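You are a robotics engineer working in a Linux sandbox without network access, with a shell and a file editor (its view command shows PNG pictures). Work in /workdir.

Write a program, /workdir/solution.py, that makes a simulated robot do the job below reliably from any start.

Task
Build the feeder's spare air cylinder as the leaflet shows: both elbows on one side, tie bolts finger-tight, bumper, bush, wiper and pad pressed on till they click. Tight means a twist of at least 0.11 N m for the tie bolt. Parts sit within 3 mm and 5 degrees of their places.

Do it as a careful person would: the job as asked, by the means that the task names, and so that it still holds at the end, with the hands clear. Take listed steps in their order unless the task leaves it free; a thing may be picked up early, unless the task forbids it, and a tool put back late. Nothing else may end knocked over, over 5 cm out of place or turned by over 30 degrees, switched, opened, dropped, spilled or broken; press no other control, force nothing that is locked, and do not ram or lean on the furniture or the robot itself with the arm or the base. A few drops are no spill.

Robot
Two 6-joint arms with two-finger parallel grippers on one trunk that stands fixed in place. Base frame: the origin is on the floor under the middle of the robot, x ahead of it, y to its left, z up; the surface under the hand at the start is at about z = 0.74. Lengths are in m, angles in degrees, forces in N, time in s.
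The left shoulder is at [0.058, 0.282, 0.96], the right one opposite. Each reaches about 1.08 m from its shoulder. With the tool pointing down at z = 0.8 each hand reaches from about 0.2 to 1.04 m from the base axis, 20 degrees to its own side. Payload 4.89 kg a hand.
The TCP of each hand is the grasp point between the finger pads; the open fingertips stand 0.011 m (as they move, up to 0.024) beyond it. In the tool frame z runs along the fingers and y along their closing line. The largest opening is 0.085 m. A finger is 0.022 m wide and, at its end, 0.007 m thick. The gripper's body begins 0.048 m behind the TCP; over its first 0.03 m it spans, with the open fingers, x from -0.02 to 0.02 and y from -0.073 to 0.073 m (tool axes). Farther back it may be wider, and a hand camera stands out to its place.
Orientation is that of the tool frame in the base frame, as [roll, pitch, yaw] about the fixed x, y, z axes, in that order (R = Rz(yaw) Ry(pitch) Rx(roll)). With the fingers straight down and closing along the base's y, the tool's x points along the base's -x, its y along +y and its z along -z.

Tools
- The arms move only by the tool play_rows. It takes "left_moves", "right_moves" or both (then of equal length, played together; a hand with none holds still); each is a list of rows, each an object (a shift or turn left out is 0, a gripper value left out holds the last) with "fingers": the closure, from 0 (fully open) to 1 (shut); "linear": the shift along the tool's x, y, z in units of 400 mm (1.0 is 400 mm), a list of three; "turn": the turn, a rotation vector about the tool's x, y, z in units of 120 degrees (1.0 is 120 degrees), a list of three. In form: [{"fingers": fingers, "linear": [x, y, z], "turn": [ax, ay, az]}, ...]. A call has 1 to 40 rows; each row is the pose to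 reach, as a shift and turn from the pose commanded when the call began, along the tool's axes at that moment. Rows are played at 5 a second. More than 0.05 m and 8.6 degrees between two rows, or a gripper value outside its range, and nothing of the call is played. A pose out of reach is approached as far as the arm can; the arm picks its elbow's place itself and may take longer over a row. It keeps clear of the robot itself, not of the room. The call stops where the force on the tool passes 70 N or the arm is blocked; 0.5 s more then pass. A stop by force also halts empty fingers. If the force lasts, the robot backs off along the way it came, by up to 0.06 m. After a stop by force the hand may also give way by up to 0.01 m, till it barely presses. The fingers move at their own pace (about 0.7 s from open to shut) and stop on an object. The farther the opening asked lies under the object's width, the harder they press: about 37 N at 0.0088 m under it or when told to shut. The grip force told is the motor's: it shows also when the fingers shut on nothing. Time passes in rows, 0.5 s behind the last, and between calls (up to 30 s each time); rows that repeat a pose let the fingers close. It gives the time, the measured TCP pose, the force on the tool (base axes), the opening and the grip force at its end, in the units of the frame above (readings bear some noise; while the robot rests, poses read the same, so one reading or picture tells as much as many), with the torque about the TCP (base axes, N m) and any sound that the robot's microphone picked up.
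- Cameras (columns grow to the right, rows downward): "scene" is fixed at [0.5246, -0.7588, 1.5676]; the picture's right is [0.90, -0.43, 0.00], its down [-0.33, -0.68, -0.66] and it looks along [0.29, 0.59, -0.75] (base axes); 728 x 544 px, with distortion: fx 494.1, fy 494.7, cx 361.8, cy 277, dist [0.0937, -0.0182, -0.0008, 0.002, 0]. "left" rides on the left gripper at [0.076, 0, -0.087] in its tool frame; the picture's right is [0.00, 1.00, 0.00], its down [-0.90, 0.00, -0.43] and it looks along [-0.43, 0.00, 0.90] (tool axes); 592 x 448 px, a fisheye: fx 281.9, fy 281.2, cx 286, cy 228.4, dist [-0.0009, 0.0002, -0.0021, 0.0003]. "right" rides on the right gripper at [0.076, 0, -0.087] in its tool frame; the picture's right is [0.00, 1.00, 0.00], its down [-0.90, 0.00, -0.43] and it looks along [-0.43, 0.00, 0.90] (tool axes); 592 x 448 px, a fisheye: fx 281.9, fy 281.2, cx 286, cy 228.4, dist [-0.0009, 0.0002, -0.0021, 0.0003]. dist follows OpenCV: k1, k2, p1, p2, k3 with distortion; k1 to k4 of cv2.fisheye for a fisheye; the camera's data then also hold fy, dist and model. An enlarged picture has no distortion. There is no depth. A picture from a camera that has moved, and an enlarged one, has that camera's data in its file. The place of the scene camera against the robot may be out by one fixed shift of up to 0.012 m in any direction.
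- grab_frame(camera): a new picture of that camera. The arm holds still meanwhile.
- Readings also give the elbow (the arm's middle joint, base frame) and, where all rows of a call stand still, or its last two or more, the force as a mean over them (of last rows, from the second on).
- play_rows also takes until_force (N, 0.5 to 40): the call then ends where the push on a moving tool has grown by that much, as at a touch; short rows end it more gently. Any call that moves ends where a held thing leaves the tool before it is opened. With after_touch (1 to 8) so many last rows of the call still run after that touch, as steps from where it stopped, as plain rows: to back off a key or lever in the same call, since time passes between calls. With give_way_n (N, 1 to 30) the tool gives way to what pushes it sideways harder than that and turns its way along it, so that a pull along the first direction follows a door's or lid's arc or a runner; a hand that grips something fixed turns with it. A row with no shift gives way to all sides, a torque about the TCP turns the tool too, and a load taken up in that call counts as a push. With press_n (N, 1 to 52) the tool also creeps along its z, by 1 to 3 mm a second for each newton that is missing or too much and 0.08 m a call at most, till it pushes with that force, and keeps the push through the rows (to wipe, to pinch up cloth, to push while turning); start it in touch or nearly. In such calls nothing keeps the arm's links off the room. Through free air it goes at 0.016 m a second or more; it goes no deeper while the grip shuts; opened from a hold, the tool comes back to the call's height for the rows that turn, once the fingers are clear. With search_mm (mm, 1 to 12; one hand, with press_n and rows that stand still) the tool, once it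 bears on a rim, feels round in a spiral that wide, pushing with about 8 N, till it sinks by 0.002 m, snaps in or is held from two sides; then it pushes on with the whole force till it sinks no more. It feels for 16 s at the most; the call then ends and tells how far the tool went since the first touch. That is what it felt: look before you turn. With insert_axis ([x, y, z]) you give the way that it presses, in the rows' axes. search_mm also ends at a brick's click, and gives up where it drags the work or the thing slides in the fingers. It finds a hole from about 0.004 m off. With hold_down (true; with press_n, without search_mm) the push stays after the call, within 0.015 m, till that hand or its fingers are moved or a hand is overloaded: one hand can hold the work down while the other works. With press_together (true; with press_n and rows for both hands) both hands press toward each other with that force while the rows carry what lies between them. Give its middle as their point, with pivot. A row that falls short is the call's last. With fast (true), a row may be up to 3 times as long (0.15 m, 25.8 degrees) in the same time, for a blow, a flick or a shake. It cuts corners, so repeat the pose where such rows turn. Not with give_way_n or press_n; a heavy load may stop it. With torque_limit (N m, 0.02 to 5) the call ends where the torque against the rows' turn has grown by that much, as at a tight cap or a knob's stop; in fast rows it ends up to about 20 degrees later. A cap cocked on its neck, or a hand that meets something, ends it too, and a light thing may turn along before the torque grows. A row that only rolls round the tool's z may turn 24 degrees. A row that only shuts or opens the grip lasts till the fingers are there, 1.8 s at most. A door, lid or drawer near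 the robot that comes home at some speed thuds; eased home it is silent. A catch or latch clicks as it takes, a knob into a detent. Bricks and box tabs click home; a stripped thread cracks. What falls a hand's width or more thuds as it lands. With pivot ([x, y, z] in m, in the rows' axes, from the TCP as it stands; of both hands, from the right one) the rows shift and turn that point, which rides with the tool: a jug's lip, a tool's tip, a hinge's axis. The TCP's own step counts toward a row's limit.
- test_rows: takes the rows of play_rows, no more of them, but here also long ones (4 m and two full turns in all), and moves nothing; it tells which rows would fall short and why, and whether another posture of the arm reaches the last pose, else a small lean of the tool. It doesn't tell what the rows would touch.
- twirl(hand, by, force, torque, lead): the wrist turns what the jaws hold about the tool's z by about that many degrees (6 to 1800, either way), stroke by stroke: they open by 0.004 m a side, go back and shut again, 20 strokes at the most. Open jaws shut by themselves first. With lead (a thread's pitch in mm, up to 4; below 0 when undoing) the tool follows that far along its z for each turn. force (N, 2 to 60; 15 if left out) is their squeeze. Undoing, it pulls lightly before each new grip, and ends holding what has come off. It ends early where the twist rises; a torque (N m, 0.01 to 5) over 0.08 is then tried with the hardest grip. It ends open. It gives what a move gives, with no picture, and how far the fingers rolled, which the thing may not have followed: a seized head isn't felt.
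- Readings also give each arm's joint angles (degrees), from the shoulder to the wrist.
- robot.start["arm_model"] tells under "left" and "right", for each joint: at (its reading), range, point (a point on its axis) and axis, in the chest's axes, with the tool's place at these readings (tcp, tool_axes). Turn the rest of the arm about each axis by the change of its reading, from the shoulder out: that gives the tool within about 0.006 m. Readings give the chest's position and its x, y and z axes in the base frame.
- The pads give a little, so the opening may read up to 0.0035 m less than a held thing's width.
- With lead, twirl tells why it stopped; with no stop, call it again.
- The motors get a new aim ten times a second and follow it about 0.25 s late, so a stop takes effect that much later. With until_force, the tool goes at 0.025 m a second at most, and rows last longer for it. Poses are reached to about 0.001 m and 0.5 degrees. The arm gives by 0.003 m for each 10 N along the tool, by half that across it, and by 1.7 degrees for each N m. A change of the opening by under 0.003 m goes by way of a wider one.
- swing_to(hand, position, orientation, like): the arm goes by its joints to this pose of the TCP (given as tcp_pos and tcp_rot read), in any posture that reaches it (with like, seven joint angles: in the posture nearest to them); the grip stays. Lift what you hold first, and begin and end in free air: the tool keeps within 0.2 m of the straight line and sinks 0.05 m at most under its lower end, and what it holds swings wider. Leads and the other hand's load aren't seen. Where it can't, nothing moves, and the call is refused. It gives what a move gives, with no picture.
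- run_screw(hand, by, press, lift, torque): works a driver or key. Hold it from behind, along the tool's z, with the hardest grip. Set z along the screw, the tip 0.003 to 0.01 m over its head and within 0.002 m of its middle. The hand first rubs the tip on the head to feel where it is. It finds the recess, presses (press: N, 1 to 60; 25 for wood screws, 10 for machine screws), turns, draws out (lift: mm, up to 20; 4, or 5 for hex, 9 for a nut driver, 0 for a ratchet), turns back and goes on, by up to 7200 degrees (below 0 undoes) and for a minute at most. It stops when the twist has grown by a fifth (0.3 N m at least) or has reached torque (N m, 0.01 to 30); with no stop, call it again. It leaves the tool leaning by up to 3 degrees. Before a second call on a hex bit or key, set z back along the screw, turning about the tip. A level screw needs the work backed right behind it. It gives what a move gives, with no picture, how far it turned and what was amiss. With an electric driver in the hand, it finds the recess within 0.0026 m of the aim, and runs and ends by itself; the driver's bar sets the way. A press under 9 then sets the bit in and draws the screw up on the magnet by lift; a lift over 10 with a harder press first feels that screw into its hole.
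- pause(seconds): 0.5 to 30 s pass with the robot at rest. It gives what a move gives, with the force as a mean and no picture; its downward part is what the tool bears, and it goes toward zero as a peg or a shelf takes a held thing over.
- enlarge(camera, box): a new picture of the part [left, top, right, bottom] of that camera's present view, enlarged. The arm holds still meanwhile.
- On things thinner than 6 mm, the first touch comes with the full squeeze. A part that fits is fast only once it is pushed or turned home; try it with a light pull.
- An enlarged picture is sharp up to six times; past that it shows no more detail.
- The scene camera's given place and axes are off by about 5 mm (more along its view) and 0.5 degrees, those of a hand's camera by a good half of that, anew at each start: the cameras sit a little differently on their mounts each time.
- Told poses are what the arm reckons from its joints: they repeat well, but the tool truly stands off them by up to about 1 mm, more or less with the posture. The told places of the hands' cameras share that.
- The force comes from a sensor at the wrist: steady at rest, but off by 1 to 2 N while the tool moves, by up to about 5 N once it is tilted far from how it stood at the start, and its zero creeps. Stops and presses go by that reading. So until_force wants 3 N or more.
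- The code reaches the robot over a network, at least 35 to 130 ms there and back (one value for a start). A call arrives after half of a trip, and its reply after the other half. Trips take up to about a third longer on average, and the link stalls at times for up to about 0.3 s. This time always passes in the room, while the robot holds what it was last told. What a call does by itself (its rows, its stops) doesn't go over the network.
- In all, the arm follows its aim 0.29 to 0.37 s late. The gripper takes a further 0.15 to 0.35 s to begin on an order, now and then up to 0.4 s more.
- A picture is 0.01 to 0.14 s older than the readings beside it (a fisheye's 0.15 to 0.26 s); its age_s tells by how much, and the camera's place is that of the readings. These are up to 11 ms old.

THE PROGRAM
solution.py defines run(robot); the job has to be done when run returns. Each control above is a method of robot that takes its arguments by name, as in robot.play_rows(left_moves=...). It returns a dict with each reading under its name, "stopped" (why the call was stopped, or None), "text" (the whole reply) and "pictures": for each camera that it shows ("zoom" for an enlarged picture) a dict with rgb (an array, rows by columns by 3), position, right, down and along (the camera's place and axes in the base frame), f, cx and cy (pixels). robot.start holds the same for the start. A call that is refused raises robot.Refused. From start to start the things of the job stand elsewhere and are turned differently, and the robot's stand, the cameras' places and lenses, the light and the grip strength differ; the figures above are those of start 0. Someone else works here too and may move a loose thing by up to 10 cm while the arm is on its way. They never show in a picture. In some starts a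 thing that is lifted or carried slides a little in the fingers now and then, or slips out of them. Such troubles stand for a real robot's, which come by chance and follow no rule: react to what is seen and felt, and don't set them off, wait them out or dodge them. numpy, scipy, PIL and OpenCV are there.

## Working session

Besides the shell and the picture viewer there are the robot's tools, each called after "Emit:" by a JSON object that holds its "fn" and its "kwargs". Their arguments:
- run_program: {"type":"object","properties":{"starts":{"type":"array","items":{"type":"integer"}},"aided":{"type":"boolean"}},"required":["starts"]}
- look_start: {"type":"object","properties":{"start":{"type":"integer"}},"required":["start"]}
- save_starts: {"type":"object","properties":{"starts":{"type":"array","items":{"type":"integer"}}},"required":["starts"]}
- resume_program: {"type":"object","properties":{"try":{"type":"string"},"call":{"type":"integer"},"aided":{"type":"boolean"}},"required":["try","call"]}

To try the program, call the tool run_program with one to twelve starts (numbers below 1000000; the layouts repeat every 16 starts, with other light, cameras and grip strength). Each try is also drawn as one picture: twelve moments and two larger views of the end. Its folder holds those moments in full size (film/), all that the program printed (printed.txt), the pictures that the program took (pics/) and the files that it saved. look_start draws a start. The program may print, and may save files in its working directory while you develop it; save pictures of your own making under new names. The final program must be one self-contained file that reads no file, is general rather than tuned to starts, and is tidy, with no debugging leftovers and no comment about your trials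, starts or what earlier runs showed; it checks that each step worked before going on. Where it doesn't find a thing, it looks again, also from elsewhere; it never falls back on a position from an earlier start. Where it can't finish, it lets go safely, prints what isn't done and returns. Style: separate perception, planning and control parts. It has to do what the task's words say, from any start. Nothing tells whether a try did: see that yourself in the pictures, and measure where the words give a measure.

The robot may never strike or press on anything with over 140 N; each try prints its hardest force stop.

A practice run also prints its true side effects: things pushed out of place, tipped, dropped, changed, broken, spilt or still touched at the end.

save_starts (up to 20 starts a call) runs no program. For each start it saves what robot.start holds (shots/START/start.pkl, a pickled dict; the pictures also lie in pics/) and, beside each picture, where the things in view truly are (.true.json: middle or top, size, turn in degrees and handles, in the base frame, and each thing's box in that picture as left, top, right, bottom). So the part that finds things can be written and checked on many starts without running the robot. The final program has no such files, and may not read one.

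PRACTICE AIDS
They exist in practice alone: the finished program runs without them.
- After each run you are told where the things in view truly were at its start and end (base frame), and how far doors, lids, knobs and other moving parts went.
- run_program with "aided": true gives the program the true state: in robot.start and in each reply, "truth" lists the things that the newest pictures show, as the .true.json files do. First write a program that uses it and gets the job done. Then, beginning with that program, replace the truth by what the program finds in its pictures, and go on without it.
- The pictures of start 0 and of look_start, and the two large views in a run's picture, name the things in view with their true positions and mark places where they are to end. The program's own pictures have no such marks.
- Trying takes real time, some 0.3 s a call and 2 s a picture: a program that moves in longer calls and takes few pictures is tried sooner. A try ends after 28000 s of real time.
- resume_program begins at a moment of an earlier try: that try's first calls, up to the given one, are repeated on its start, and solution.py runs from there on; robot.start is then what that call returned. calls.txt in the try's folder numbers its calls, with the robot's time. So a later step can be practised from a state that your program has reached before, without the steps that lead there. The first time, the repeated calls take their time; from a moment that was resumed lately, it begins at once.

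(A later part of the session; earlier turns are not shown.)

Emit:
{"fn": "run_program", "kwargs": {"starts": [32,33,34,35,36,37,38,39,40,41,42,47], "aided": true}}

```text
start 32: the program ran to its end; ended at 2138 s after 1085 calls; force stops 0; side effects: none; picture: runs/034_start32/film.png
truly, at the start (base frame, m): green seal middle [0.752, 0.35, 0.76], turned -84.0 degrees; black cushion middle [0.728, -0.164, 0.746], turned -51.0 degrees; piston rod middle [0.866, 0.105, 0.833], turned -145.0 degrees; brown sensing ring middle [0.76, 0.27, 0.762], turned -84.0 degrees; white stop tube middle [0.706, 0.064, 0.751], turned -139.0 degrees; barrel middle [0.92, -0.18, 0.795], turned 167.0 degrees; front cap middle [0.76, -0.509, 0.761], turned 7.0 degrees; orange bumper middle [0.767, 0.201, 0.762], turned -84.0 degrees; flanged bush middle [0.953, -0.372, 0.754], turned -175.0 degrees; blue wiper middle [0.773, 0.141, 0.762], turned -84.0 degrees; red pusher pad middle [0.573, -0.178, 0.751], turned -144.0 degrees; tie bolt middle [0.797, -0.264, 0.831], turned -109.0 degrees; tie bolt middle [0.782, -0.306, 0.831], turned -109.0 degrees; tie bolt middle [0.767, -0.349, 0.831], turned -109.0 degrees; tie bolt middle [0.753, -0.391, 0.831], turned -109.0 degrees; bolt holder middle [0.774, -0.325, 0.765], turned -109.0 degrees
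truly, at the end (base frame, m): green seal middle [0.775, -0.04, 0.782], turned -71.0 degrees; piston rod middle [0.775, -0.04, 0.883], turned -161.0 degrees; barrel middle [0.775, -0.04, 0.84], turned -164.0 degrees; front cap middle [0.76, -0.039, 0.91], turned -90.0 degrees; flanged bush middle [0.775, -0.04, 0.925], turned -148.0 degrees; blue wiper middle [0.775, -0.04, 0.944], turned -68.0 degrees; red pusher pad middle [0.573, -0.178, 0.751], turned -144.0 degrees; tie bolt middle [0.799, -0.016, 0.86], turned -63.0 degrees; tie bolt middle [0.751, -0.064, 0.86], turned -109.0 degrees; tie bolt middle [0.799, -0.064, 0.86], turned 0.0 degrees; tie bolt middle [0.751, -0.016, 0.86], turned -161.0 degrees
[950] Trying again: the blue wiper has not clicked.
[973] Trying again: the blue wiper has not clicked.
[995] Trying again: the blue wiper has not clicked.
[1017] Trying again: the blue wiper has not clicked.
[1039] Trying again: the blue wiper has not clicked.
[1061] Trying again: the blue wiper has not clicked.
[1083] Trying again: the blue wiper has not clicked.
[1083] Stopped: the blue wiper could not be fitted.
[1084] Not done: the blue wiper is not fitted; the red pusher pad is not fitted.
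[1085] calls 1085 real 2196 cpu 76

start 33: the program ran to its end; ended at 1975 s after 1054 calls; force stops 0; side effects: none; picture: runs/034_start33/film.png
truly, at the start (base frame, m): green seal middle [0.695, 0.458, 0.76], turned -80.0 degrees; black cushion middle [0.892, 0.488, 0.746], turned -174.0 degrees; piston rod middle [0.653, 0.151, 0.833], turned 67.0 degrees; brown sensing ring middle [0.709, 0.379, 0.762], turned -80.0 degrees; white stop tube middle [0.958, 0.118, 0.751], turned -98.0 degrees; barrel middle [0.693, -0.223, 0.795], turned -179.0 degrees; front cap middle [0.588, -0.187, 0.761], turned 56.0 degrees; orange bumper middle [0.721, 0.31, 0.762], turned -80.0 degrees; flanged bush middle [0.752, -0.408, 0.754], turned 45.0 degrees; blue wiper middle [0.731, 0.251, 0.762], turned -80.0 degrees; red pusher pad middle [0.957, -0.294, 0.751], turned 166.0 degrees; tie bolt middle [0.79, -0.109, 0.831], turned -68.0 degrees; tie bolt middle [0.806, -0.151, 0.831], turned -68.0 degrees; tie bolt middle [0.823, -0.193, 0.831], turned -68.0 degrees; tie bolt middle [0.839, -0.234, 0.831], turned -68.0 degrees; peg board middle [0.712, 0.36, 0.751], turned -80.0 degrees
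truly, at the end (base frame, m): green seal middle [0.775, 0.06, 0.782], turned -168.0 degrees; piston rod middle [0.775, 0.06, 0.883], turned 72.0 degrees; barrel middle [0.775, 0.06, 0.84], turned -165.0 degrees; front cap middle [0.76, 0.061, 0.91], turned -90.0 degrees; flanged bush middle [0.775, 0.06, 0.926], turned 60.0 degrees; blue wiper middle [0.775, 0.06, 0.944], turned -80.0 degrees; red pusher pad middle [0.775, 0.06, 0.978], turned -134.0 degrees; tie bolt middle [0.799, 0.084, 0.86], turned -167.0 degrees; tie bolt middle [0.751, 0.036, 0.86], turned -33.0 degrees; tie bolt middle [0.799, 0.036, 0.86], turned -1.0 degrees; tie bolt middle [0.751, 0.084, 0.86], turned -101.0 degrees
[110] Trying again: the black cushion does not sit right.
[147] Trying again: the piston rod does not sit right.
[1053] The cylinder is built.
[1054] calls 1054 real 2085 cpu 84

start 34: the program ran to its end; ended at 2096 s after 1105 calls; force stops 0; side effects: none; picture: runs/034_start34/film.png
truly, at the start (base frame, m): green seal middle [0.665, 0.403, 0.76], turned -89.0 degrees; black cushion middle [0.86, 0.206, 0.746], turned -37.0 degrees; piston rod middle [0.76, 0.196, 0.833], turned 129.0 degrees; brown sensing ring middle [0.666, 0.323, 0.762], turned -89.0 degrees; white stop tube middle [0.578, 0.252, 0.751], turned -138.0 degrees; barrel middle [0.838, 0.094, 0.795], turned -168.0 degrees; front cap middle [0.581, -0.133, 0.761], turned -80.0 degrees; orange bumper middle [0.667, 0.254, 0.762], turned -89.0 degrees; flanged bush middle [0.656, -0.321, 0.754], turned -159.0 degrees; blue wiper middle [0.668, 0.194, 0.762], turned -89.0 degrees; red pusher pad middle [0.53, -0.01, 0.751], turned 37.0 degrees; tie bolt middle [0.794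, -0.095, 0.831], turned -70.0 degrees; tie bolt middle [0.809, -0.137, 0.831], turned -70.0 degrees; tie bolt middle [0.825, -0.179, 0.831], turned -70.0 degrees; tie bolt middle [0.84, -0.221, 0.831], turned -70.0 degrees; peg board middle [0.666, 0.304, 0.751], turned -89.0 degrees
truly, at the end (base frame, m): green seal middle [0.675, 0.06, 0.782], turned 21.0 degrees; piston rod middle [0.675, 0.06, 0.883], turned 115.0 degrees; barrel middle [0.675, 0.06, 0.84], turned -168.0 degrees; front cap middle [0.66, 0.061, 0.91], turned -90.0 degrees; flanged bush middle [0.675, 0.06, 0.925], turned -160.0 degrees; blue wiper middle [0.675, 0.06, 0.944], turned -76.0 degrees; red pusher pad middle [0.53, -0.01, 0.751], turned 37.0 degrees; tie bolt middle [0.699, 0.084, 0.86], turned -173.0 degrees; tie bolt middle [0.651, 0.036, 0.86], turned -54.0 degrees; tie bolt middle [0.699, 0.036, 0.86], turned -142.0 degrees; tie bolt middle [0.651, 0.084, 0.86], turned -136.0 degrees
[971] Trying again: the blue wiper has not clicked.
[993] Trying again: the blue wiper has not clicked.
[1015] Trying again: the blue wiper has not clicked.
[1037] Trying again: the blue wiper has not clicked.
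[1059] Trying again: the blue wiper has not clicked.
[1081] Trying again: the blue wiper has not clicked.
[1103] Trying again: the blue wiper has not clicked.
[1103] Stopped: the blue wiper could not be fitted.
[1104] Not done: the blue wiper is not fitted; the red pusher pad is not fitted.
[1105] calls 1105 real 2158 cpu 76

start 35: the program ran to its end; ended at 1969 s after 994 calls; force stops 0; side effects: none; picture: runs/034_start35/film.png
truly, at the start (base frame, m): green seal middle [0.717, 0.354, 0.76], turned -90.0 degrees; black cushion middle [0.716, 0.08, 0.746], turned -79.0 degrees; piston rod middle [0.866, -0.033, 0.833], turned -67.0 degrees; brown sensing ring middle [0.716, 0.274, 0.762], turned -90.0 degrees; white stop tube middle [0.921, 0.081, 0.751], turned -46.0 degrees; barrel middle [0.595, -0.003, 0.795], turned -41.0 degrees; front cap middle [0.584, -0.223, 0.761], turned 145.0 degrees; orange bumper middle [0.716, 0.204, 0.762], turned -90.0 degrees; flanged bush middle [0.62, -0.121, 0.754], turned -98.0 degrees; blue wiper middle [0.715, 0.144, 0.762], turned -90.0 degrees; red pusher pad middle [0.635, -0.414, 0.751], turned 110.0 degrees; tie bolt middle [0.866, -0.168, 0.831], turned -75.0 degrees; tie bolt middle [0.878, -0.211, 0.831], turned -75.0 degrees; tie bolt middle [0.889, -0.255, 0.831], turned -75.0 degrees; tie bolt middle [0.901, -0.298, 0.831], turned -75.0 degrees; peg board middle [0.716, 0.254, 0.751], turned -90.0 degrees
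truly, at the end (base frame, m): green seal middle [0.725, -0.041, 0.782], turned -78.0 degrees; piston rod middle [0.725, -0.04, 0.883], turned -67.0 degrees; barrel middle [0.724, -0.04, 0.84], turned -56.0 degrees; front cap middle [0.71, -0.039, 0.91], turned -90.0 degrees; flanged bush middle [0.725, -0.039, 0.926], turned -113.0 degrees; blue wiper middle [0.725, -0.039, 0.944], turned -76.0 degrees; red pusher pad middle [0.725, -0.04, 0.978], turned 140.0 degrees; tie bolt middle [0.749, -0.016, 0.86], turned -73.0 degrees; tie bolt middle [0.701, -0.064, 0.86], turned -41.0 degrees; tie bolt middle [0.749, -0.064, 0.86], turned -144.0 degrees; tie bolt middle [0.701, -0.016, 0.86], turned -140.0 degrees
[993] The cylinder is built.
[994] calls 994 real 2053 cpu 70

start 36: the program ran to its end; ended at 2040 s after 1065 calls; force stops 0; side effects: none; picture: runs/034_start36/film.png
truly, at the start (base frame, m): green seal middle [0.736, 0.332, 0.76], turned -100.0 degrees; black cushion middle [0.77, -0.151, 0.746], turned -62.0 degrees; piston rod middle [0.98, 0.272, 0.833], turned -13.0 degrees; brown sensing ring middle [0.722, 0.253, 0.762], turned -100.0 degrees; white stop tube middle [0.83, 0.381, 0.751], turned 145.0 degrees; barrel middle [0.866, 0.078, 0.795], turned 29.0 degrees; front cap middle [0.784, -0.527, 0.761], turned -105.0 degrees; orange bumper middle [0.71, 0.184, 0.762], turned -100.0 degrees; flanged bush middle [0.743, -0.216, 0.754], turned 159.0 degrees; blue wiper middle [0.699, 0.125, 0.762], turned -100.0 degrees; red pusher pad middle [0.766, -0.289, 0.751], turned -35.0 degrees; tie bolt middle [0.894, -0.118, 0.831], turned -64.0 degrees; tie bolt middle [0.914, -0.159, 0.831], turned -64.0 degrees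; tie bolt middle [0.933, -0.2, 0.831], turned -64.0 degrees; tie bolt middle [0.953, -0.24, 0.831], turned -64.0 degrees; peg board middle [0.719, 0.233, 0.751], turned -100.0 degrees
truly, at the end (base frame, m): green seal middle [0.775, -0.04, 0.782], turned -168.0 degrees; piston rod middle [0.775, -0.04, 0.883], turned -43.0 degrees; barrel middle [0.775, -0.04, 0.84], turned 27.0 degrees; front cap middle [0.76, -0.039, 0.91], turned -90.0 degrees; flanged bush middle [0.774, -0.039, 0.926], turned 159.0 degrees; blue wiper middle [0.774, -0.039, 0.944], turned -86.0 degrees; red pusher pad middle [0.775, -0.04, 0.978], turned -20.0 degrees; tie bolt middle [0.799, -0.016, 0.86], turned 164.0 degrees; tie bolt middle [0.751, -0.064, 0.86], turned -29.0 degrees; tie bolt middle [0.799, -0.064, 0.86], turned 15.0 degrees; tie bolt middle [0.751, -0.016, 0.86], turned -143.0 degrees
[274] Trying again: the tie bolt 1 does not sit right.
[1064] The cylinder is built.
[1065] calls 1065 real 2111 cpu 77

start 37: the program ran to its end; ended at 1939 s after 1013 calls; force stops 0; side effects: none; picture: runs/034_start37/film.png
truly, at the start (base frame, m): green seal middle [0.63, 0.415, 0.76], turned -85.0 degrees; black cushion middle [0.839, -0.037, 0.746], turned 171.0 degrees; piston rod middle [0.493, 0.094, 0.833], turned 82.0 degrees; brown sensing ring middle [0.637, 0.335, 0.762], turned -85.0 degrees; white stop tube middle [0.746, 0.403, 0.751], turned 120.0 degrees; barrel middle [0.541, -0.016, 0.795], turned -130.0 degrees; front cap middle [0.427, -0.135, 0.761], turned -50.0 degrees; orange bumper middle [0.643, 0.265, 0.762], turned -85.0 degrees; flanged bush middle [0.73, -0.265, 0.754], turned -34.0 degrees; blue wiper middle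 [0.648, 0.206, 0.762], turned -85.0 degrees; red pusher pad middle [0.873, -0.19, 0.751], turned 8.0 degrees; tie bolt middle [0.769, -0.023, 0.831], turned -105.0 degrees; tie bolt middle [0.757, -0.066, 0.831], turned -105.0 degrees; tie bolt middle [0.746, -0.11, 0.831], turned -105.0 degrees; tie bolt middle [0.735, -0.153, 0.831], turned -105.0 degrees; bolt holder middle [0.751, -0.086, 0.765], turned -105.0 degrees
truly, at the end (base frame, m): green seal middle [0.675, 0.06, 0.782], turned 21.0 degrees; piston rod middle [0.674, 0.06, 0.883], turned 97.0 degrees; barrel middle [0.675, 0.06, 0.84], turned -145.0 degrees; front cap middle [0.66, 0.061, 0.91], turned -90.0 degrees; flanged bush middle [0.674, 0.061, 0.926], turned -32.0 degrees; blue wiper middle [0.674, 0.061, 0.944], turned -70.0 degrees; red pusher pad middle [0.674, 0.06, 0.978], turned 38.0 degrees; tie bolt middle [0.699, 0.084, 0.86], turned -56.0 degrees; tie bolt middle [0.651, 0.036, 0.86], turned -115.0 degrees; tie bolt middle [0.699, 0.036, 0.86], turned 142.0 degrees; tie bolt middle [0.651, 0.084, 0.86], turned 176.0 degrees
[1012] The cylinder is built.
[1013] calls 1013 real 1930 cpu 83

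start 38: the program ran to its end; ended at 1008 s after 538 calls; force stops 0; side effects: none; picture: runs/034_start38/film.png
truly, at the start (base frame, m): green seal middle [0.559, 0.214, 0.76], turned -113.0 degrees; black cushion middle [0.756, -0.041, 0.746], turned -68.0 degrees; piston rod middle [0.887, 0.29, 0.833], turned 62.0 degrees; brown sensing ring middle [0.528, 0.141, 0.762], turned -113.0 degrees; white stop tube middle [0.804, 0.387, 0.751], turned -26.0 degrees; barrel middle [0.79, 0.089, 0.795], turned -12.0 degrees; front cap middle [0.595, -0.221, 0.761], turned -117.0 degrees; orange bumper middle [0.5, 0.076, 0.762], turned -113.0 degrees; flanged bush middle [0.674, -0.476, 0.754], turned 62.0 degrees; blue wiper middle [0.476, 0.021, 0.762], turned -113.0 degrees; red pusher pad middle [0.628, -0.387, 0.751], turned 101.0 degrees; tie bolt middle [0.839, -0.061, 0.831], turned -87.0 degrees; tie bolt middle [0.841, -0.106, 0.831], turned -87.0 degrees; tie bolt middle [0.844, -0.151, 0.831], turned -87.0 degrees; tie bolt middle [0.846, -0.196, 0.831], turned -87.0 degrees; bolt holder middle [0.841, -0.127, 0.765], turned -87.0 degrees
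truly, at the end (base frame, m): green seal middle [0.675, -0.04, 0.782], turned 19.0 degrees; piston rod middle [0.676, -0.041, 0.883], turned 31.0 degrees; brown sensing ring middle [0.677, -0.04, 0.819], turned -100.0 degrees; white stop tube middle [0.804, 0.387, 0.751], turned -26.0 degrees; barrel middle [0.79, 0.089, 0.795], turned -12.0 degrees; front cap middle [0.595, -0.221, 0.761], turned -117.0 degrees; orange bumper middle [0.51, 0.073, 0.762], turned -118.0 degrees; flanged bush middle [0.674, -0.476, 0.754], turned 62.0 degrees; blue wiper middle [0.476, 0.021, 0.762], turned -113.0 degrees; red pusher pad middle [0.628, -0.387, 0.751], turned 101.0 degrees; tie bolt middle [0.839, -0.061, 0.831], turned -87.0 degrees; tie bolt middle [0.841, -0.106, 0.831], turned -87.0 degrees; tie bolt middle [0.844, -0.151, 0.831], turned -87.0 degrees; tie bolt middle [0.846, -0.196, 0.831], turned -87.0 degrees; peg board middle [0.52, 0.122, 0.751], turned -113.0 degrees
[329] Trying again: the orange bumper does not go home.
[410] Trying again: the orange bumper is not where it was.
[436] Trying again: the orange bumper is not where it was.
[461] Trying again: the orange bumper is not where it was.
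[486] Trying again: the orange bumper is not where it was.
[511] Trying again: the orange bumper is not where it was.
[536] Trying again: the orange bumper is not where it was.
[536] Stopped: the orange bumper could not be fitted.
[537] Not done: the orange bumper is not fitted; the white stop tube is not fitted; the barrel is not fitted; the front cap is not fitted; the tie bolt 1 is not fitted; the tie bolt 2 is not fitted; the tie bolt 3 is not fitted; the tie bolt 4 is not fitted; the flanged bush is not fitted; the blue wiper is not fitted; the red pusher pad is not fitted.
[538] calls 538 real 1196 cpu 141

start 39: the program ran to its end; ended at 1914 s after 982 calls; force stops 0; side effects: none; picture: runs/034_start39/film.png
truly, at the start (base frame, m): green seal middle [0.723, 0.275, 0.76], turned -94.0 degrees; black cushion middle [0.708, -0.131, 0.746], turned -85.0 degrees; piston rod middle [0.997, -0.078, 0.833], turned -32.0 degrees; brown sensing ring middle [0.718, 0.195, 0.762], turned -94.0 degrees; white stop tube middle [0.954, 0.09, 0.751], turned -104.0 degrees; barrel middle [0.859, -0.446, 0.795], turned 176.0 degrees; front cap middle [0.813, -0.325, 0.761], turned -103.0 degrees; orange bumper middle [0.713, 0.126, 0.762], turned -94.0 degrees; flanged bush middle [0.996, -0.201, 0.754], turned -95.0 degrees; blue wiper middle [0.709, 0.066, 0.762], turned -94.0 degrees; red pusher pad middle [0.751, -0.227, 0.751], turned -62.0 degrees; tie bolt middle [0.936, -0.179, 0.831], turned -96.0 degrees; tie bolt middle [0.931, -0.224, 0.831], turned -96.0 degrees; tie bolt middle [0.927, -0.269, 0.831], turned -96.0 degrees; tie bolt middle [0.922, -0.314, 0.831], turned -96.0 degrees; peg board middle [0.717, 0.175, 0.751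], turned -94.0 degrees
truly, at the end (base frame, m): green seal middle [0.825, -0.04, 0.782], turned 163.0 degrees; piston rod middle [0.825, -0.04, 0.883], turned -32.0 degrees; barrel middle [0.825, -0.04, 0.84], turned -154.0 degrees; front cap middle [0.81, -0.039, 0.91], turned -90.0 degrees; flanged bush middle [0.824, -0.039, 0.926], turned -111.0 degrees; blue wiper middle [0.824, -0.039, 0.944], turned -79.0 degrees; red pusher pad middle [0.825, -0.04, 0.978], turned -47.0 degrees; tie bolt middle [0.849, -0.016, 0.86], turned -83.0 degrees; tie bolt middle [0.801, -0.064, 0.86], turned -53.0 degrees; tie bolt middle [0.849, -0.064, 0.86], turned -21.0 degrees; tie bolt middle [0.801, -0.016, 0.86], turned -136.0 degrees
[900] Trying again: the flanged bush is not where it was.
[981] The cylinder is built.
[982] calls 982 real 1885 cpu 87

start 40: the program ran to its end; ended at 2189 s after 1154 calls; force stops 0; side effects: none; picture: runs/034_start40/film.png
truly, at the start (base frame, m): green seal middle [0.66, 0.383, 0.76], turned -116.0 degrees; black cushion middle [0.778, -0.077, 0.746], turned 18.0 degrees; piston rod middle [0.79, 0.098, 0.833], turned -86.0 degrees; brown sensing ring middle [0.624, 0.312, 0.762], turned -116.0 degrees; white stop tube middle [0.862, 0.055, 0.751], turned 1.0 degrees; barrel middle [0.735, -0.412, 0.795], turned -39.0 degrees; front cap middle [0.451, -0.339, 0.761], turned 155.0 degrees; orange bumper middle [0.593, 0.249, 0.762], turned -116.0 degrees; flanged bush middle [0.631, -0.184, 0.754], turned -138.0 degrees; blue wiper middle [0.567, 0.195, 0.762], turned -116.0 degrees; red pusher pad middle [0.454, -0.12, 0.751], turned 116.0 degrees; tie bolt middle [0.827, -0.16, 0.831],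 turned -84.0 degrees; tie bolt middle [0.832, -0.204, 0.831], turned -84.0 degrees; tie bolt middle [0.837, -0.249, 0.831], turned -84.0 degrees; tie bolt middle [0.841, -0.294, 0.831], turned -84.0 degrees; peg board middle [0.616, 0.294, 0.751], turned -116.0 degrees
truly, at the end (base frame, m): green seal middle [0.674, 0.01, 0.782], turned -48.0 degrees; piston rod middle [0.675, 0.01, 0.883], turned -99.0 degrees; barrel middle [0.675, 0.01, 0.84], turned -10.0 degrees; front cap middle [0.66, 0.01, 0.91], turned -90.0 degrees; flanged bush middle [0.675, 0.01, 0.926], turned -152.0 degrees; blue wiper middle [0.675, 0.01, 0.944], turned -101.0 degrees; red pusher pad middle [0.675, 0.01, 0.978], turned 125.0 degrees; tie bolt middle [0.699, 0.034, 0.86], turned -139.0 degrees; tie bolt middle [0.651, -0.014, 0.86], turned -53.0 degrees; tie bolt middle [0.699, -0.014, 0.86], turned -156.0 degrees; tie bolt middle [0.651, 0.034, 0.86], turned -152.0 degrees; peg board middle [0.617, 0.294, 0.751], turned -117.0 degrees
[1114] Trying again: the red pusher pad is not where it was.
[1153] The cylinder is built.
[1154] calls 1154 real 2133 cpu 88

start 41: the program ran to its end; ended at 2119 s after 1100 calls; force stops 0; side effects: none; picture: runs/034_start41/film.png
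truly, at the start (base frame, m): green seal middle [0.775, 0.343, 0.76], turned -90.0 degrees; black cushion middle [0.68, 0.298, 0.746], turned -22.0 degrees; piston rod middle [0.87, 0.147, 0.833], turned -161.0 degrees; brown sensing ring middle [0.774, 0.263, 0.762], turned -90.0 degrees; white stop tube middle [0.865, 0.388, 0.751], turned 165.0 degrees; barrel middle [0.805, -0.133, 0.795], turned 82.0 degrees; front cap middle [0.563, -0.242, 0.761], turned -25.0 degrees; orange bumper middle [0.774, 0.193, 0.762], turned -90.0 degrees; flanged bush middle [0.984, -0.301, 0.754], turned 120.0 degrees; blue wiper middle [0.774, 0.133, 0.762], turned -90.0 degrees; red pusher pad middle [0.929, -0.047, 0.751], turned 11.0 degrees; tie bolt middle [0.776, -0.212, 0.831], turned -70.0 degrees; tie bolt middle [0.791, -0.254, 0.831], turned -70.0 degrees; tie bolt middle [0.807, -0.296, 0.831], turned -70.0 degrees; tie bolt middle [0.822, -0.339, 0.831], turned -70.0 degrees; peg board middle [0.774, 0.243, 0.751], turned -90.0 degrees
truly, at the end (base frame, m): green seal middle [0.774, 0.01, 0.782], turned 9.0 degrees; piston rod middle [0.775, 0.01, 0.883], turned -161.0 degrees; barrel middle [0.775, 0.01, 0.84], turned 140.0 degrees; front cap middle [0.76, 0.01, 0.91], turned -90.0 degrees; flanged bush middle [0.774, 0.01, 0.925], turned 116.0 degrees; blue wiper middle [0.774, 0.01, 0.944], turned -50.0 degrees; red pusher pad middle [0.929, -0.047, 0.751], turned 11.0 degrees; tie bolt middle [0.799, 0.034, 0.86], turned -180.0 degrees; tie bolt middle [0.751, -0.014, 0.86], turned -41.0 degrees; tie bolt middle [0.799, -0.014, 0.86], turned 7.0 degrees; tie bolt middle [0.751, 0.034, 0.86], turned -125.0 degrees
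[183] Trying again: the white stop tube is not where it was.
[966] Trying again: the blue wiper has not clicked.
[988] Trying again: the blue wiper has not clicked.
[1010] Trying again: the blue wiper has not clicked.
[1032] Trying again: the blue wiper has not clicked.
[1054] Trying again: the blue wiper has not clicked.
[1076] Trying again: the blue wiper has not clicked.
[1098] Trying again: the blue wiper has not clicked.
[1098] Stopped: the blue wiper could not be fitted.
[1099] Not done: the blue wiper is not fitted; the red pusher pad is not fitted.
[1100] calls 1100 real 2162 cpu 93

start 42: the program ran to its end; ended at 1808 s after 962 calls; force stops 0; side effects: none; picture: runs/034_start42/film.png
truly, at the start (base frame, m): green seal middle [0.587, 0.269, 0.76], turned -83.0 degrees; black cushion middle [0.62, -0.121, 0.746], turned -127.0 degrees; piston rod middle [0.672, 0.429, 0.833], turned -103.0 degrees; brown sensing ring middle [0.597, 0.189, 0.762], turned -83.0 degrees; white stop tube middle [0.854, 0.02, 0.751], turned 25.0 degrees; barrel middle [0.751, -0.274, 0.795], turned 109.0 degrees; front cap middle [0.52, -0.369, 0.761], turned -12.0 degrees; orange bumper middle [0.606, 0.12, 0.762], turned -83.0 degrees; flanged bush middle [0.987, -0.206, 0.754], turned 6.0 degrees; blue wiper middle [0.613, 0.06, 0.762], turned -83.0 degrees; red pusher pad middle [0.877, -0.302, 0.751], turned -102.0 degrees; tie bolt middle [0.842, -0.069, 0.831], turned -117.0 degrees; tie bolt middle [0.822, -0.11, 0.831], turned -117.0 degrees; tie bolt middle [0.802, -0.15, 0.831], turned -117.0 degrees; tie bolt middle [0.782, -0.19, 0.831], turned -117.0 degrees; peg board middle [0.6, 0.169, 0.751], turned -83.0 degrees
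truly, at the end (base frame, m): green seal middle [0.725, -0.04, 0.782], turned -74.0 degrees; piston rod middle [0.725, -0.04, 0.883], turned -161.0 degrees; barrel middle [0.725, -0.04, 0.84], turned 124.0 degrees; front cap middle [0.71, -0.04, 0.91], turned -91.0 degrees; flanged bush middle [0.725, -0.04, 0.926], turned -9.0 degrees; blue wiper middle [0.725, -0.04, 0.944], turned -68.0 degrees; red pusher pad middle [0.725, -0.04, 0.978], turned -87.0 degrees; tie bolt middle [0.749, -0.016, 0.86], turned -134.0 degrees; tie bolt middle [0.701, -0.064, 0.86], turned -118.0 degrees; tie bolt middle [0.749, -0.064, 0.86], turned 140.0 degrees; tie bolt middle [0.701, -0.016, 0.86], turned 174.0 degrees; peg board middle [0.601, 0.171, 0.751], turned -84.0 degrees
[961] The cylinder is built.
[962] calls 962 real 1743 cpu 74

start 47: the program ran to its end; ended at 469 s after 246 calls; force stops 0; side effects: none; picture: runs/034_start47/film.png
truly, at the start (base frame, m): green seal middle [0.668, 0.335, 0.76], turned -87.0 degrees; black cushion middle [0.847, 0.108, 0.746], turned 168.0 degrees; piston rod middle [1.047, 0.278, 0.833], turned -124.0 degrees; brown sensing ring middle [0.673, 0.255, 0.762], turned -87.0 degrees; white stop tube middle [0.88, 0.284, 0.751], turned 173.0 degrees; barrel middle [0.943, -0.058, 0.795], turned -40.0 degrees; front cap middle [0.718, -0.022, 0.761], turned -160.0 degrees; orange bumper middle [0.677, 0.185, 0.762], turned -87.0 degrees; flanged bush middle [0.98, -0.244, 0.754], turned -163.0 degrees; blue wiper middle [0.68, 0.125, 0.762], turned -87.0 degrees; red pusher pad middle [0.991, -0.359, 0.751], turned 110.0 degrees; tie bolt middle [0.901, -0.161, 0.831], turned -92.0 degrees; tie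 bolt middle [0.9, -0.206, 0.831], turned -92.0 degrees; tie bolt middle [0.899, -0.251, 0.831], turned -92.0 degrees; tie bolt middle [0.897, -0.296, 0.831], turned -92.0 degrees; peg board middle [0.674, 0.235, 0.751], turned -87.0 degrees
truly, at the end (base frame, m): green seal middle [0.826, -0.04, 0.782], turned -86.0 degrees; piston rod middle [0.825, -0.04, 0.883], turned -125.0 degrees; brown sensing ring middle [0.825, -0.04, 0.819], turned -103.0 degrees; white stop tube middle [0.825, -0.04, 0.842], turned 174.0 degrees; barrel middle [0.825, -0.04, 0.84], turned 20.0 degrees; front cap middle [0.718, -0.022, 0.761], turned -160.0 degrees; orange bumper middle [0.825, -0.04, 0.827], turned -87.0 degrees; flanged bush middle [0.98, -0.244, 0.754], turned -163.0 degrees; blue wiper middle [0.68, 0.127, 0.762], turned -87.0 degrees; red pusher pad middle [0.991, -0.359, 0.751], turned 110.0 degrees; tie bolt middle [0.901, -0.161, 0.831], turned -92.0 degrees; tie bolt middle [0.9, -0.206, 0.831], turned -92.0 degrees; tie bolt middle [0.899, -0.251, 0.831], turned -92.0 degrees; tie bolt middle [0.897, -0.296, 0.831], turned -92.0 degrees
[226] Trying again: there is no room to take the front cap.
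[229] Trying again: there is no room to take the front cap.
[232] Trying again: there is no room to take the front cap.
[235] Trying again: there is no room to take the front cap.
[238] Trying again: there is no room to take the front cap.
[241] Trying again: there is no room to take the front cap.
[244] Trying again: there is no room to take the front cap.
[244] Stopped: the front cap could not be fitted.
[245] Not done: the front cap is not fitted; the tie bolt 1 is not fitted; the tie bolt 2 is not fitted; the tie bolt 3 is not fitted; the tie bolt 4 is not fitted; the flanged bush is not fitted; the blue wiper is not fitted; the red pusher pad is not fitted.
[246] calls 246 real 583 cpu 53
```

```bash
cd /workdir; ls; ls dev; wc -l dev/[a-g]*_*.py; ls runs | tail -30
```

```text
__pycache__
dev
pics
runs
shots
solution.py
start0
a_model.py
b_shape.py
base.py
cam.py
crop.py
d1_top.py
d2_eyes.py
d_fit.py
dbg.py
e1.py
e2.py
e3.py
e_plan.py
ed.py
f_ctrl.py
g.py
g_job.py
j1.py
lay.py
lib.py
m1.py
m2.py
m3.py
mk.sh
mont.py
nt.sh
old
rec.py
show.py
spy.py
t1.py
t10.py
t2.py
t3.py
t4.py
t5.py
t6.py
t7.py
t8.py
t9.py
tr.sh
x0.py
  101 dev/a_model.py
  265 dev/b_shape.py
  185 dev/d1_top.py
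  120 dev/d2_eyes.py
  267 dev/d_fit.py
  378 dev/e_plan.py
  279 dev/f_ctrl.py
  301 dev/g_job.py
 1896 total
027_start19
027_start20
027_start21
027_start22
027_start23
027_start24
027_start25
027_start26
027_start30
028_start27
028_start28
028_start29
028_start31
029_start29
030_start29
031_start27
032_start29
033_start29
034_start32
034_start33
034_start34
034_start35
034_start36
034_start37
034_start38
034_start39
034_start40
034_start41
034_start42
034_start47
```

```bash
cd /workdir; cat dev/f_ctrl.py
```

```text
# ======================================================================================
# Control
# ======================================================================================

SNUG = 0.07              # N m: a bolt's head has come down on the cap
TIGHT = 0.12             # N m: the 0.11 that makes a bolt tight, and a margin
GIVE = 0.48 * MM         # how far the arm stays behind its aim for each newton that it pushes with


class Trouble(Exception):
    """A step did not work."""


class Arm:
    """Moves one hand and keeps its readings. aim is the pose that the robot was last told to hold."""

    def __init__(self, robot, hand, readings, planner):
        self.robot, self.hand, self.readings, self.planner = robot, hand, readings, planner
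        self.model = planner.arms[hand]
        self.part, self.hold = None, None
        self.aim = self.tool
        self.clicks = 0

    def call(self, control, **arguments):
        try:
            reply = getattr(self.robot, control)(**arguments)
        except self.robot.Refused as refusal:
            self.aim = self.tool
            raise Trouble(f"a move was refused ({refusal})") from refusal
        self.readings.update(reply)
        self.clicks += reply["text"].count("snap") - reply["text"].count("pop")
        return reply

    def reading(self, name):
        return self.readings[f"{self.hand}_{name}"]

    @property
    def tool(self):
        turn = Rotation.from_euler("xyz", self.reading("tcp_rot"), degrees=True)
        return Frame(np.array(self.reading("tcp_pos")), turn.as_matrix())

    @property
    def opening(self):
        return self.reading("opening")

    @property
    def held(self):
        """Where the held part is."""
        return self.tool @ self.hold

    def holds(self, part):
        return -0.0045 < self.opening - part.width * MM < 0.002 and self.reading("finger_force") > 3

    def track_aim(self, asked, touched):
        """The joints stick a little, so a reading near the pose asked for counts only in part."""
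        tool = self.tool
        shift, turn = tool.p - asked.p, Rotation.from_matrix(tool.R @ asked.R.T)
        share = np.where((np.abs(shift) > 1.5 * MM) | (touched & (UP > 0)), 1.0, 0.25)
        turn = turn if turn.magnitude() > np.radians(1.0) else Rotation.from_rotvec(0.25 * turn.as_rotvec())
        self.aim = Frame(asked.p + share * shift, turn.as_matrix() @ asked.R)

    def play(self, poses, **options):
        """Plays the poses as rows; tells why that stopped early, if it did."""
        poses = [pose for a, b in zip([self.aim] + poses, poses) for pose in self.model.between(a, b, 0.045, 8)]
        for first in range(0, len(poses), 40):
            batch = poses[first:first + 40]
            steps = [self.aim.inverse() @ pose for pose in batch]
            rows = [{"linear": (step.p / 0.4).tolist(),
                     "turn": (Rotation.from_matrix(step.R).as_rotvec(degrees=True) / 120).tolist()} for step in steps]
            stopped = self.call("play_rows", **{self.hand + "_moves": rows}, **options)["stopped"]
            if stopped and "now the measured one" in stopped:
                self.aim = self.tool
            else:
                self.track_aim(batch[-1], bool(stopped) or "press_n" in options)
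            if self.part and not self.holds(self.part):
                raise Trouble(f"the {self.part.name} left the fingers")
            if stopped:
                return stopped
        return None

    def glide(self, goal, step=0.02, **options):
        return self.play(self.model.between(self.aim, goal, step), **options)

    def rise(self, height, step=0.02):
        """Goes straight up from where the tool is, as far as the arm reaches."""
        height += max(0.0, self.tool.p[2] - self.aim.p[2])
        poses = self.model.between(self.aim, self.aim.shifted(height * UP), step)
        return self.play([pose for pose in poses if self.model.posture(pose)])

    def feel(self, goal, step=0.004, force=4.5):
        """Moves slowly towards goal; tells whether something was met on the way."""
        return self.glide(goal, step, until_force=force) is not None

    def travel(self, goal):
        """Goes by a clear way to the goal, or as near to it as the arm reaches."""
        goal, load = self.model.within_reach(goal, 0.004), self.part and (self.part.shape, self.hold)
        path = goal and self.planner.route(self.hand, self.aim, goal, self.opening, load)
        if path is None:
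            raise Trouble("there is no clear way for the hand")
        stopped = self.play(path + path[-1:])
        if stopped or np.linalg.norm(self.tool.p - goal.p) > 0.015:
            raise Trouble(f"the hand did not arrive ({stopped or 'out of reach'})")

    def set_opening(self, opening):
        closure = float(np.clip(1 - opening / FULL_OPENING, 0, 1))
        self.call("play_rows", **{self.hand + "_moves": [{"fingers": closure}]})

    def press(self, force, rows=6):
        """Pushes straight down with that force."""
        self.play([self.aim] * rows, press_n=force, insert_axis=(-self.aim.R[2]).tolist())
        self.aim = self.aim.shifted(-GIVE * np.clip(self.reading("force")[2], 0, force) * UP)

    def ease(self):
        """Takes most of the push off the tool."""
        behind = self.tool.p[2] - self.aim.p[2]
        if behind > 2 * MM:
            self.glide(self.aim.shifted(0.7 * behind * UP), 0.002)

    def wait(self):
        self.call("pause", seconds=0.5)


def ring_of(radius, count):
    return [radius * about_z(360 * k / count)[:, 0] for k in range(count)]


class Hand(Arm):
    """The handiwork that the job needs."""

    PECKS = ring_of(1.2 * MM, 6) + ring_of(2.4 * MM, 10)
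    PRISING_PATH = [(30, -3.5), (27, -3.5), (27, -3.5), (26, -1.5), (25, 0.5), (24, 2.5), (22, 3.5), (20, 3.5),
                    (20, 3.5), (26, 3.5), (26, 12), (26, 25)]

    def prise(self, frame, way):
        """Slides a fingertip under the seal and pushes that side of it up onto its peg."""
        def pose(away, rise):
            return prising_pose(frame, way.yaw, np.sign(way.tilt), away, rise)

        self.glide(pose(34, 20))
        self.feel(pose(34, -3.5))
        self.play([pose(away, rise) for away, rise in self.PRISING_PATH])

    def grip(self, part, frame, grasp):
        """Comes down on the part from right above it and shuts the fingers."""
        goal = grasp.tool(part, frame)
        self.glide(goal.shifted((part.shape.height - part.grip * MM + 0.008) * frame.axis))
        if part is SEAL:
            self.glide(goal.shifted(0.005 * UP))
            self.feel(goal.shifted(-0.006 * UP), 0.001, 3)
        else:
            self.straddle(goal)
        self.set_opening(0)
        if not self.holds(part):
            self.set_opening(grasp.opening)
            raise Trouble(f"the fingers did not get the {part.name}")
        hold = self.tool.inverse() @ frame
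        if part is not SEAL:
            hold = hold.shifted([0, -hold.to_world(part.grip * MM * UP)[1], 0])
        self.part, self.hold, self.clicks = part, hold, 0

    def let_go(self):
        part, self.part = self.part, None
        self.ease()
        self.set_opening(part.width * MM + 0.008)

    def withdraw(self):
        """Lets go and rises till the fingers are clear of the part."""
        part = self.part
        self.let_go()
        self.rise(part.shape.height - part.grip * MM + 0.022)

    def lift(self, shift):
        """Draws the gripped part off its place, and lets it settle whenever it catches."""
        goal = self.aim.shifted(shift)
        for _ in range(3):
            if not self.feel(goal, 0.005, 6 if self.part.foot else 12):
                return
        self.glide(goal, 0.005)

    def carrying(self, frame):
        """The tool's pose that puts the held part at the frame."""
        return frame @ self.hold.inverse()

    def height_over(self, seat):
        return (self.held.p[2] - seat.p[2]) / MM

    def peck(self, seat, offset, start, end):
        """Lowers the held part, offset beside its seat, between two heights (mm) or till it bears."""
        def pose(height):
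            return self.carrying(seat.shifted(offset + height * MM * UP))

        light = self.part is SEAL or self.part in BOLTS
        self.glide(pose(start))
        for _ in range(4):
            if not self.feel(pose(end), 0.005, 4 if light else 7) or light or self.clicked():
                break
            met = self.height_over(seat)
            self.press(10)
            if self.height_over(seat) > met - 1.5:
                break
        return self.height_over(seat)

    def lower(self, seat, depth, home):
        """Lowers the held part towards depth (mm over the seat) till it is under home; feels round where it sticks."""
        offset, pecks = np.zeros(3), list(self.PECKS)
        stuck = self.peck(seat, offset, self.height_over(seat), depth)
        while stuck > home and not self.clicked():
            if not pecks:
                return False
            beside = offset + pecks.pop(0)
            self.rise(0.003)
            height = self.peck(seat, beside, stuck + 3, depth)
            if height < max(stuck - 2.5, home):
                stuck, offset, pecks = height, beside, list(self.PECKS)
        return True

    def clicked(self):
        return self.clicks > 0

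    def push_home(self, seat):
        """Pushes the held part over its last millimetres, slowly so that it does not spring out again."""
        self.feel(self.aim.shifted(-(self.height_over(seat) + 7) * MM * UP), 0.0008, 11)

    def tamp(self, pose, opening, forces):
        """Presses on something with the fingertips, which meet it near the pose; harder and harder till it clicks."""
        self.set_opening(opening)
        self.travel(pose.shifted(0.015 * UP))
        if self.feel(pose.shifted(-0.007 * UP), 0.002):
            for force in forces:
                if not self.clicked():
                    self.press(force, 10)
        self.ease()
        self.rise(0.025, 0.01)

    def stroke(self, bolt, poses, opening, **limit):
        """Takes a new hold of the bolt's head and turns it; tells whether the twist grew to the limit."""
        self.glide(poses[0])
        self.set_opening(0)
        held = self.holds(bolt)
        stopped = held and self.glide(poses[-1], **limit)
        self.set_opening(opening)
        if not held:
            raise Trouble(f"the fingers did not get {bolt.name}")
        return "torque" in (stopped or "")

    def straddle(self, pose):
        """Comes down with the open fingers on both sides of something."""
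        if self.feel(pose) and self.tool.p[2] > pose.p[2] + 0.003:
            raise Trouble("the fingers met something on their way down")

    def tighten(self, bolt, seat, grasp):
        """Runs the bolt down and draws it up till it bears the twist that is wanted.

        A stop at the limit swings the head back a little, so full strokes come last.
        """
        long, firm = (stroke_poses(bolt, seat, grasp, stroke) for stroke in (LONG_STROKE, FIRM_STROKE))
        over = self.model.within_reach(long[1].shifted(0.02 * UP), 0.004)
        self.set_opening(grasp.opening + 0.008)
        self.travel(over)
        self.straddle(long[1])
        self.set_opening(0)
        squeeze = max(self.reading("finger_force"), 15.0)
        self.set_opening(grasp.opening)
        tight = False
        if any(self.stroke(bolt, long, grasp.opening, torque_limit=SNUG) for _ in range(34)):
            self.glide(long[1])
            self.straddle(firm[1])
            for _ in range(int(200 / squeeze)):
                self.stroke(bolt, firm, grasp.opening)
            tight = any(self.stroke(bolt, firm, grasp.opening, torque_limit=TIGHT) for _ in range(6))
            for _ in range(2):
                self.stroke(bolt, firm, grasp.opening)
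            self.glide(firm[1])
        self.glide(long[1])
        self.glide(over)
        if not tight:
            raise Trouble(f"{bolt.name} does not come tight")
```

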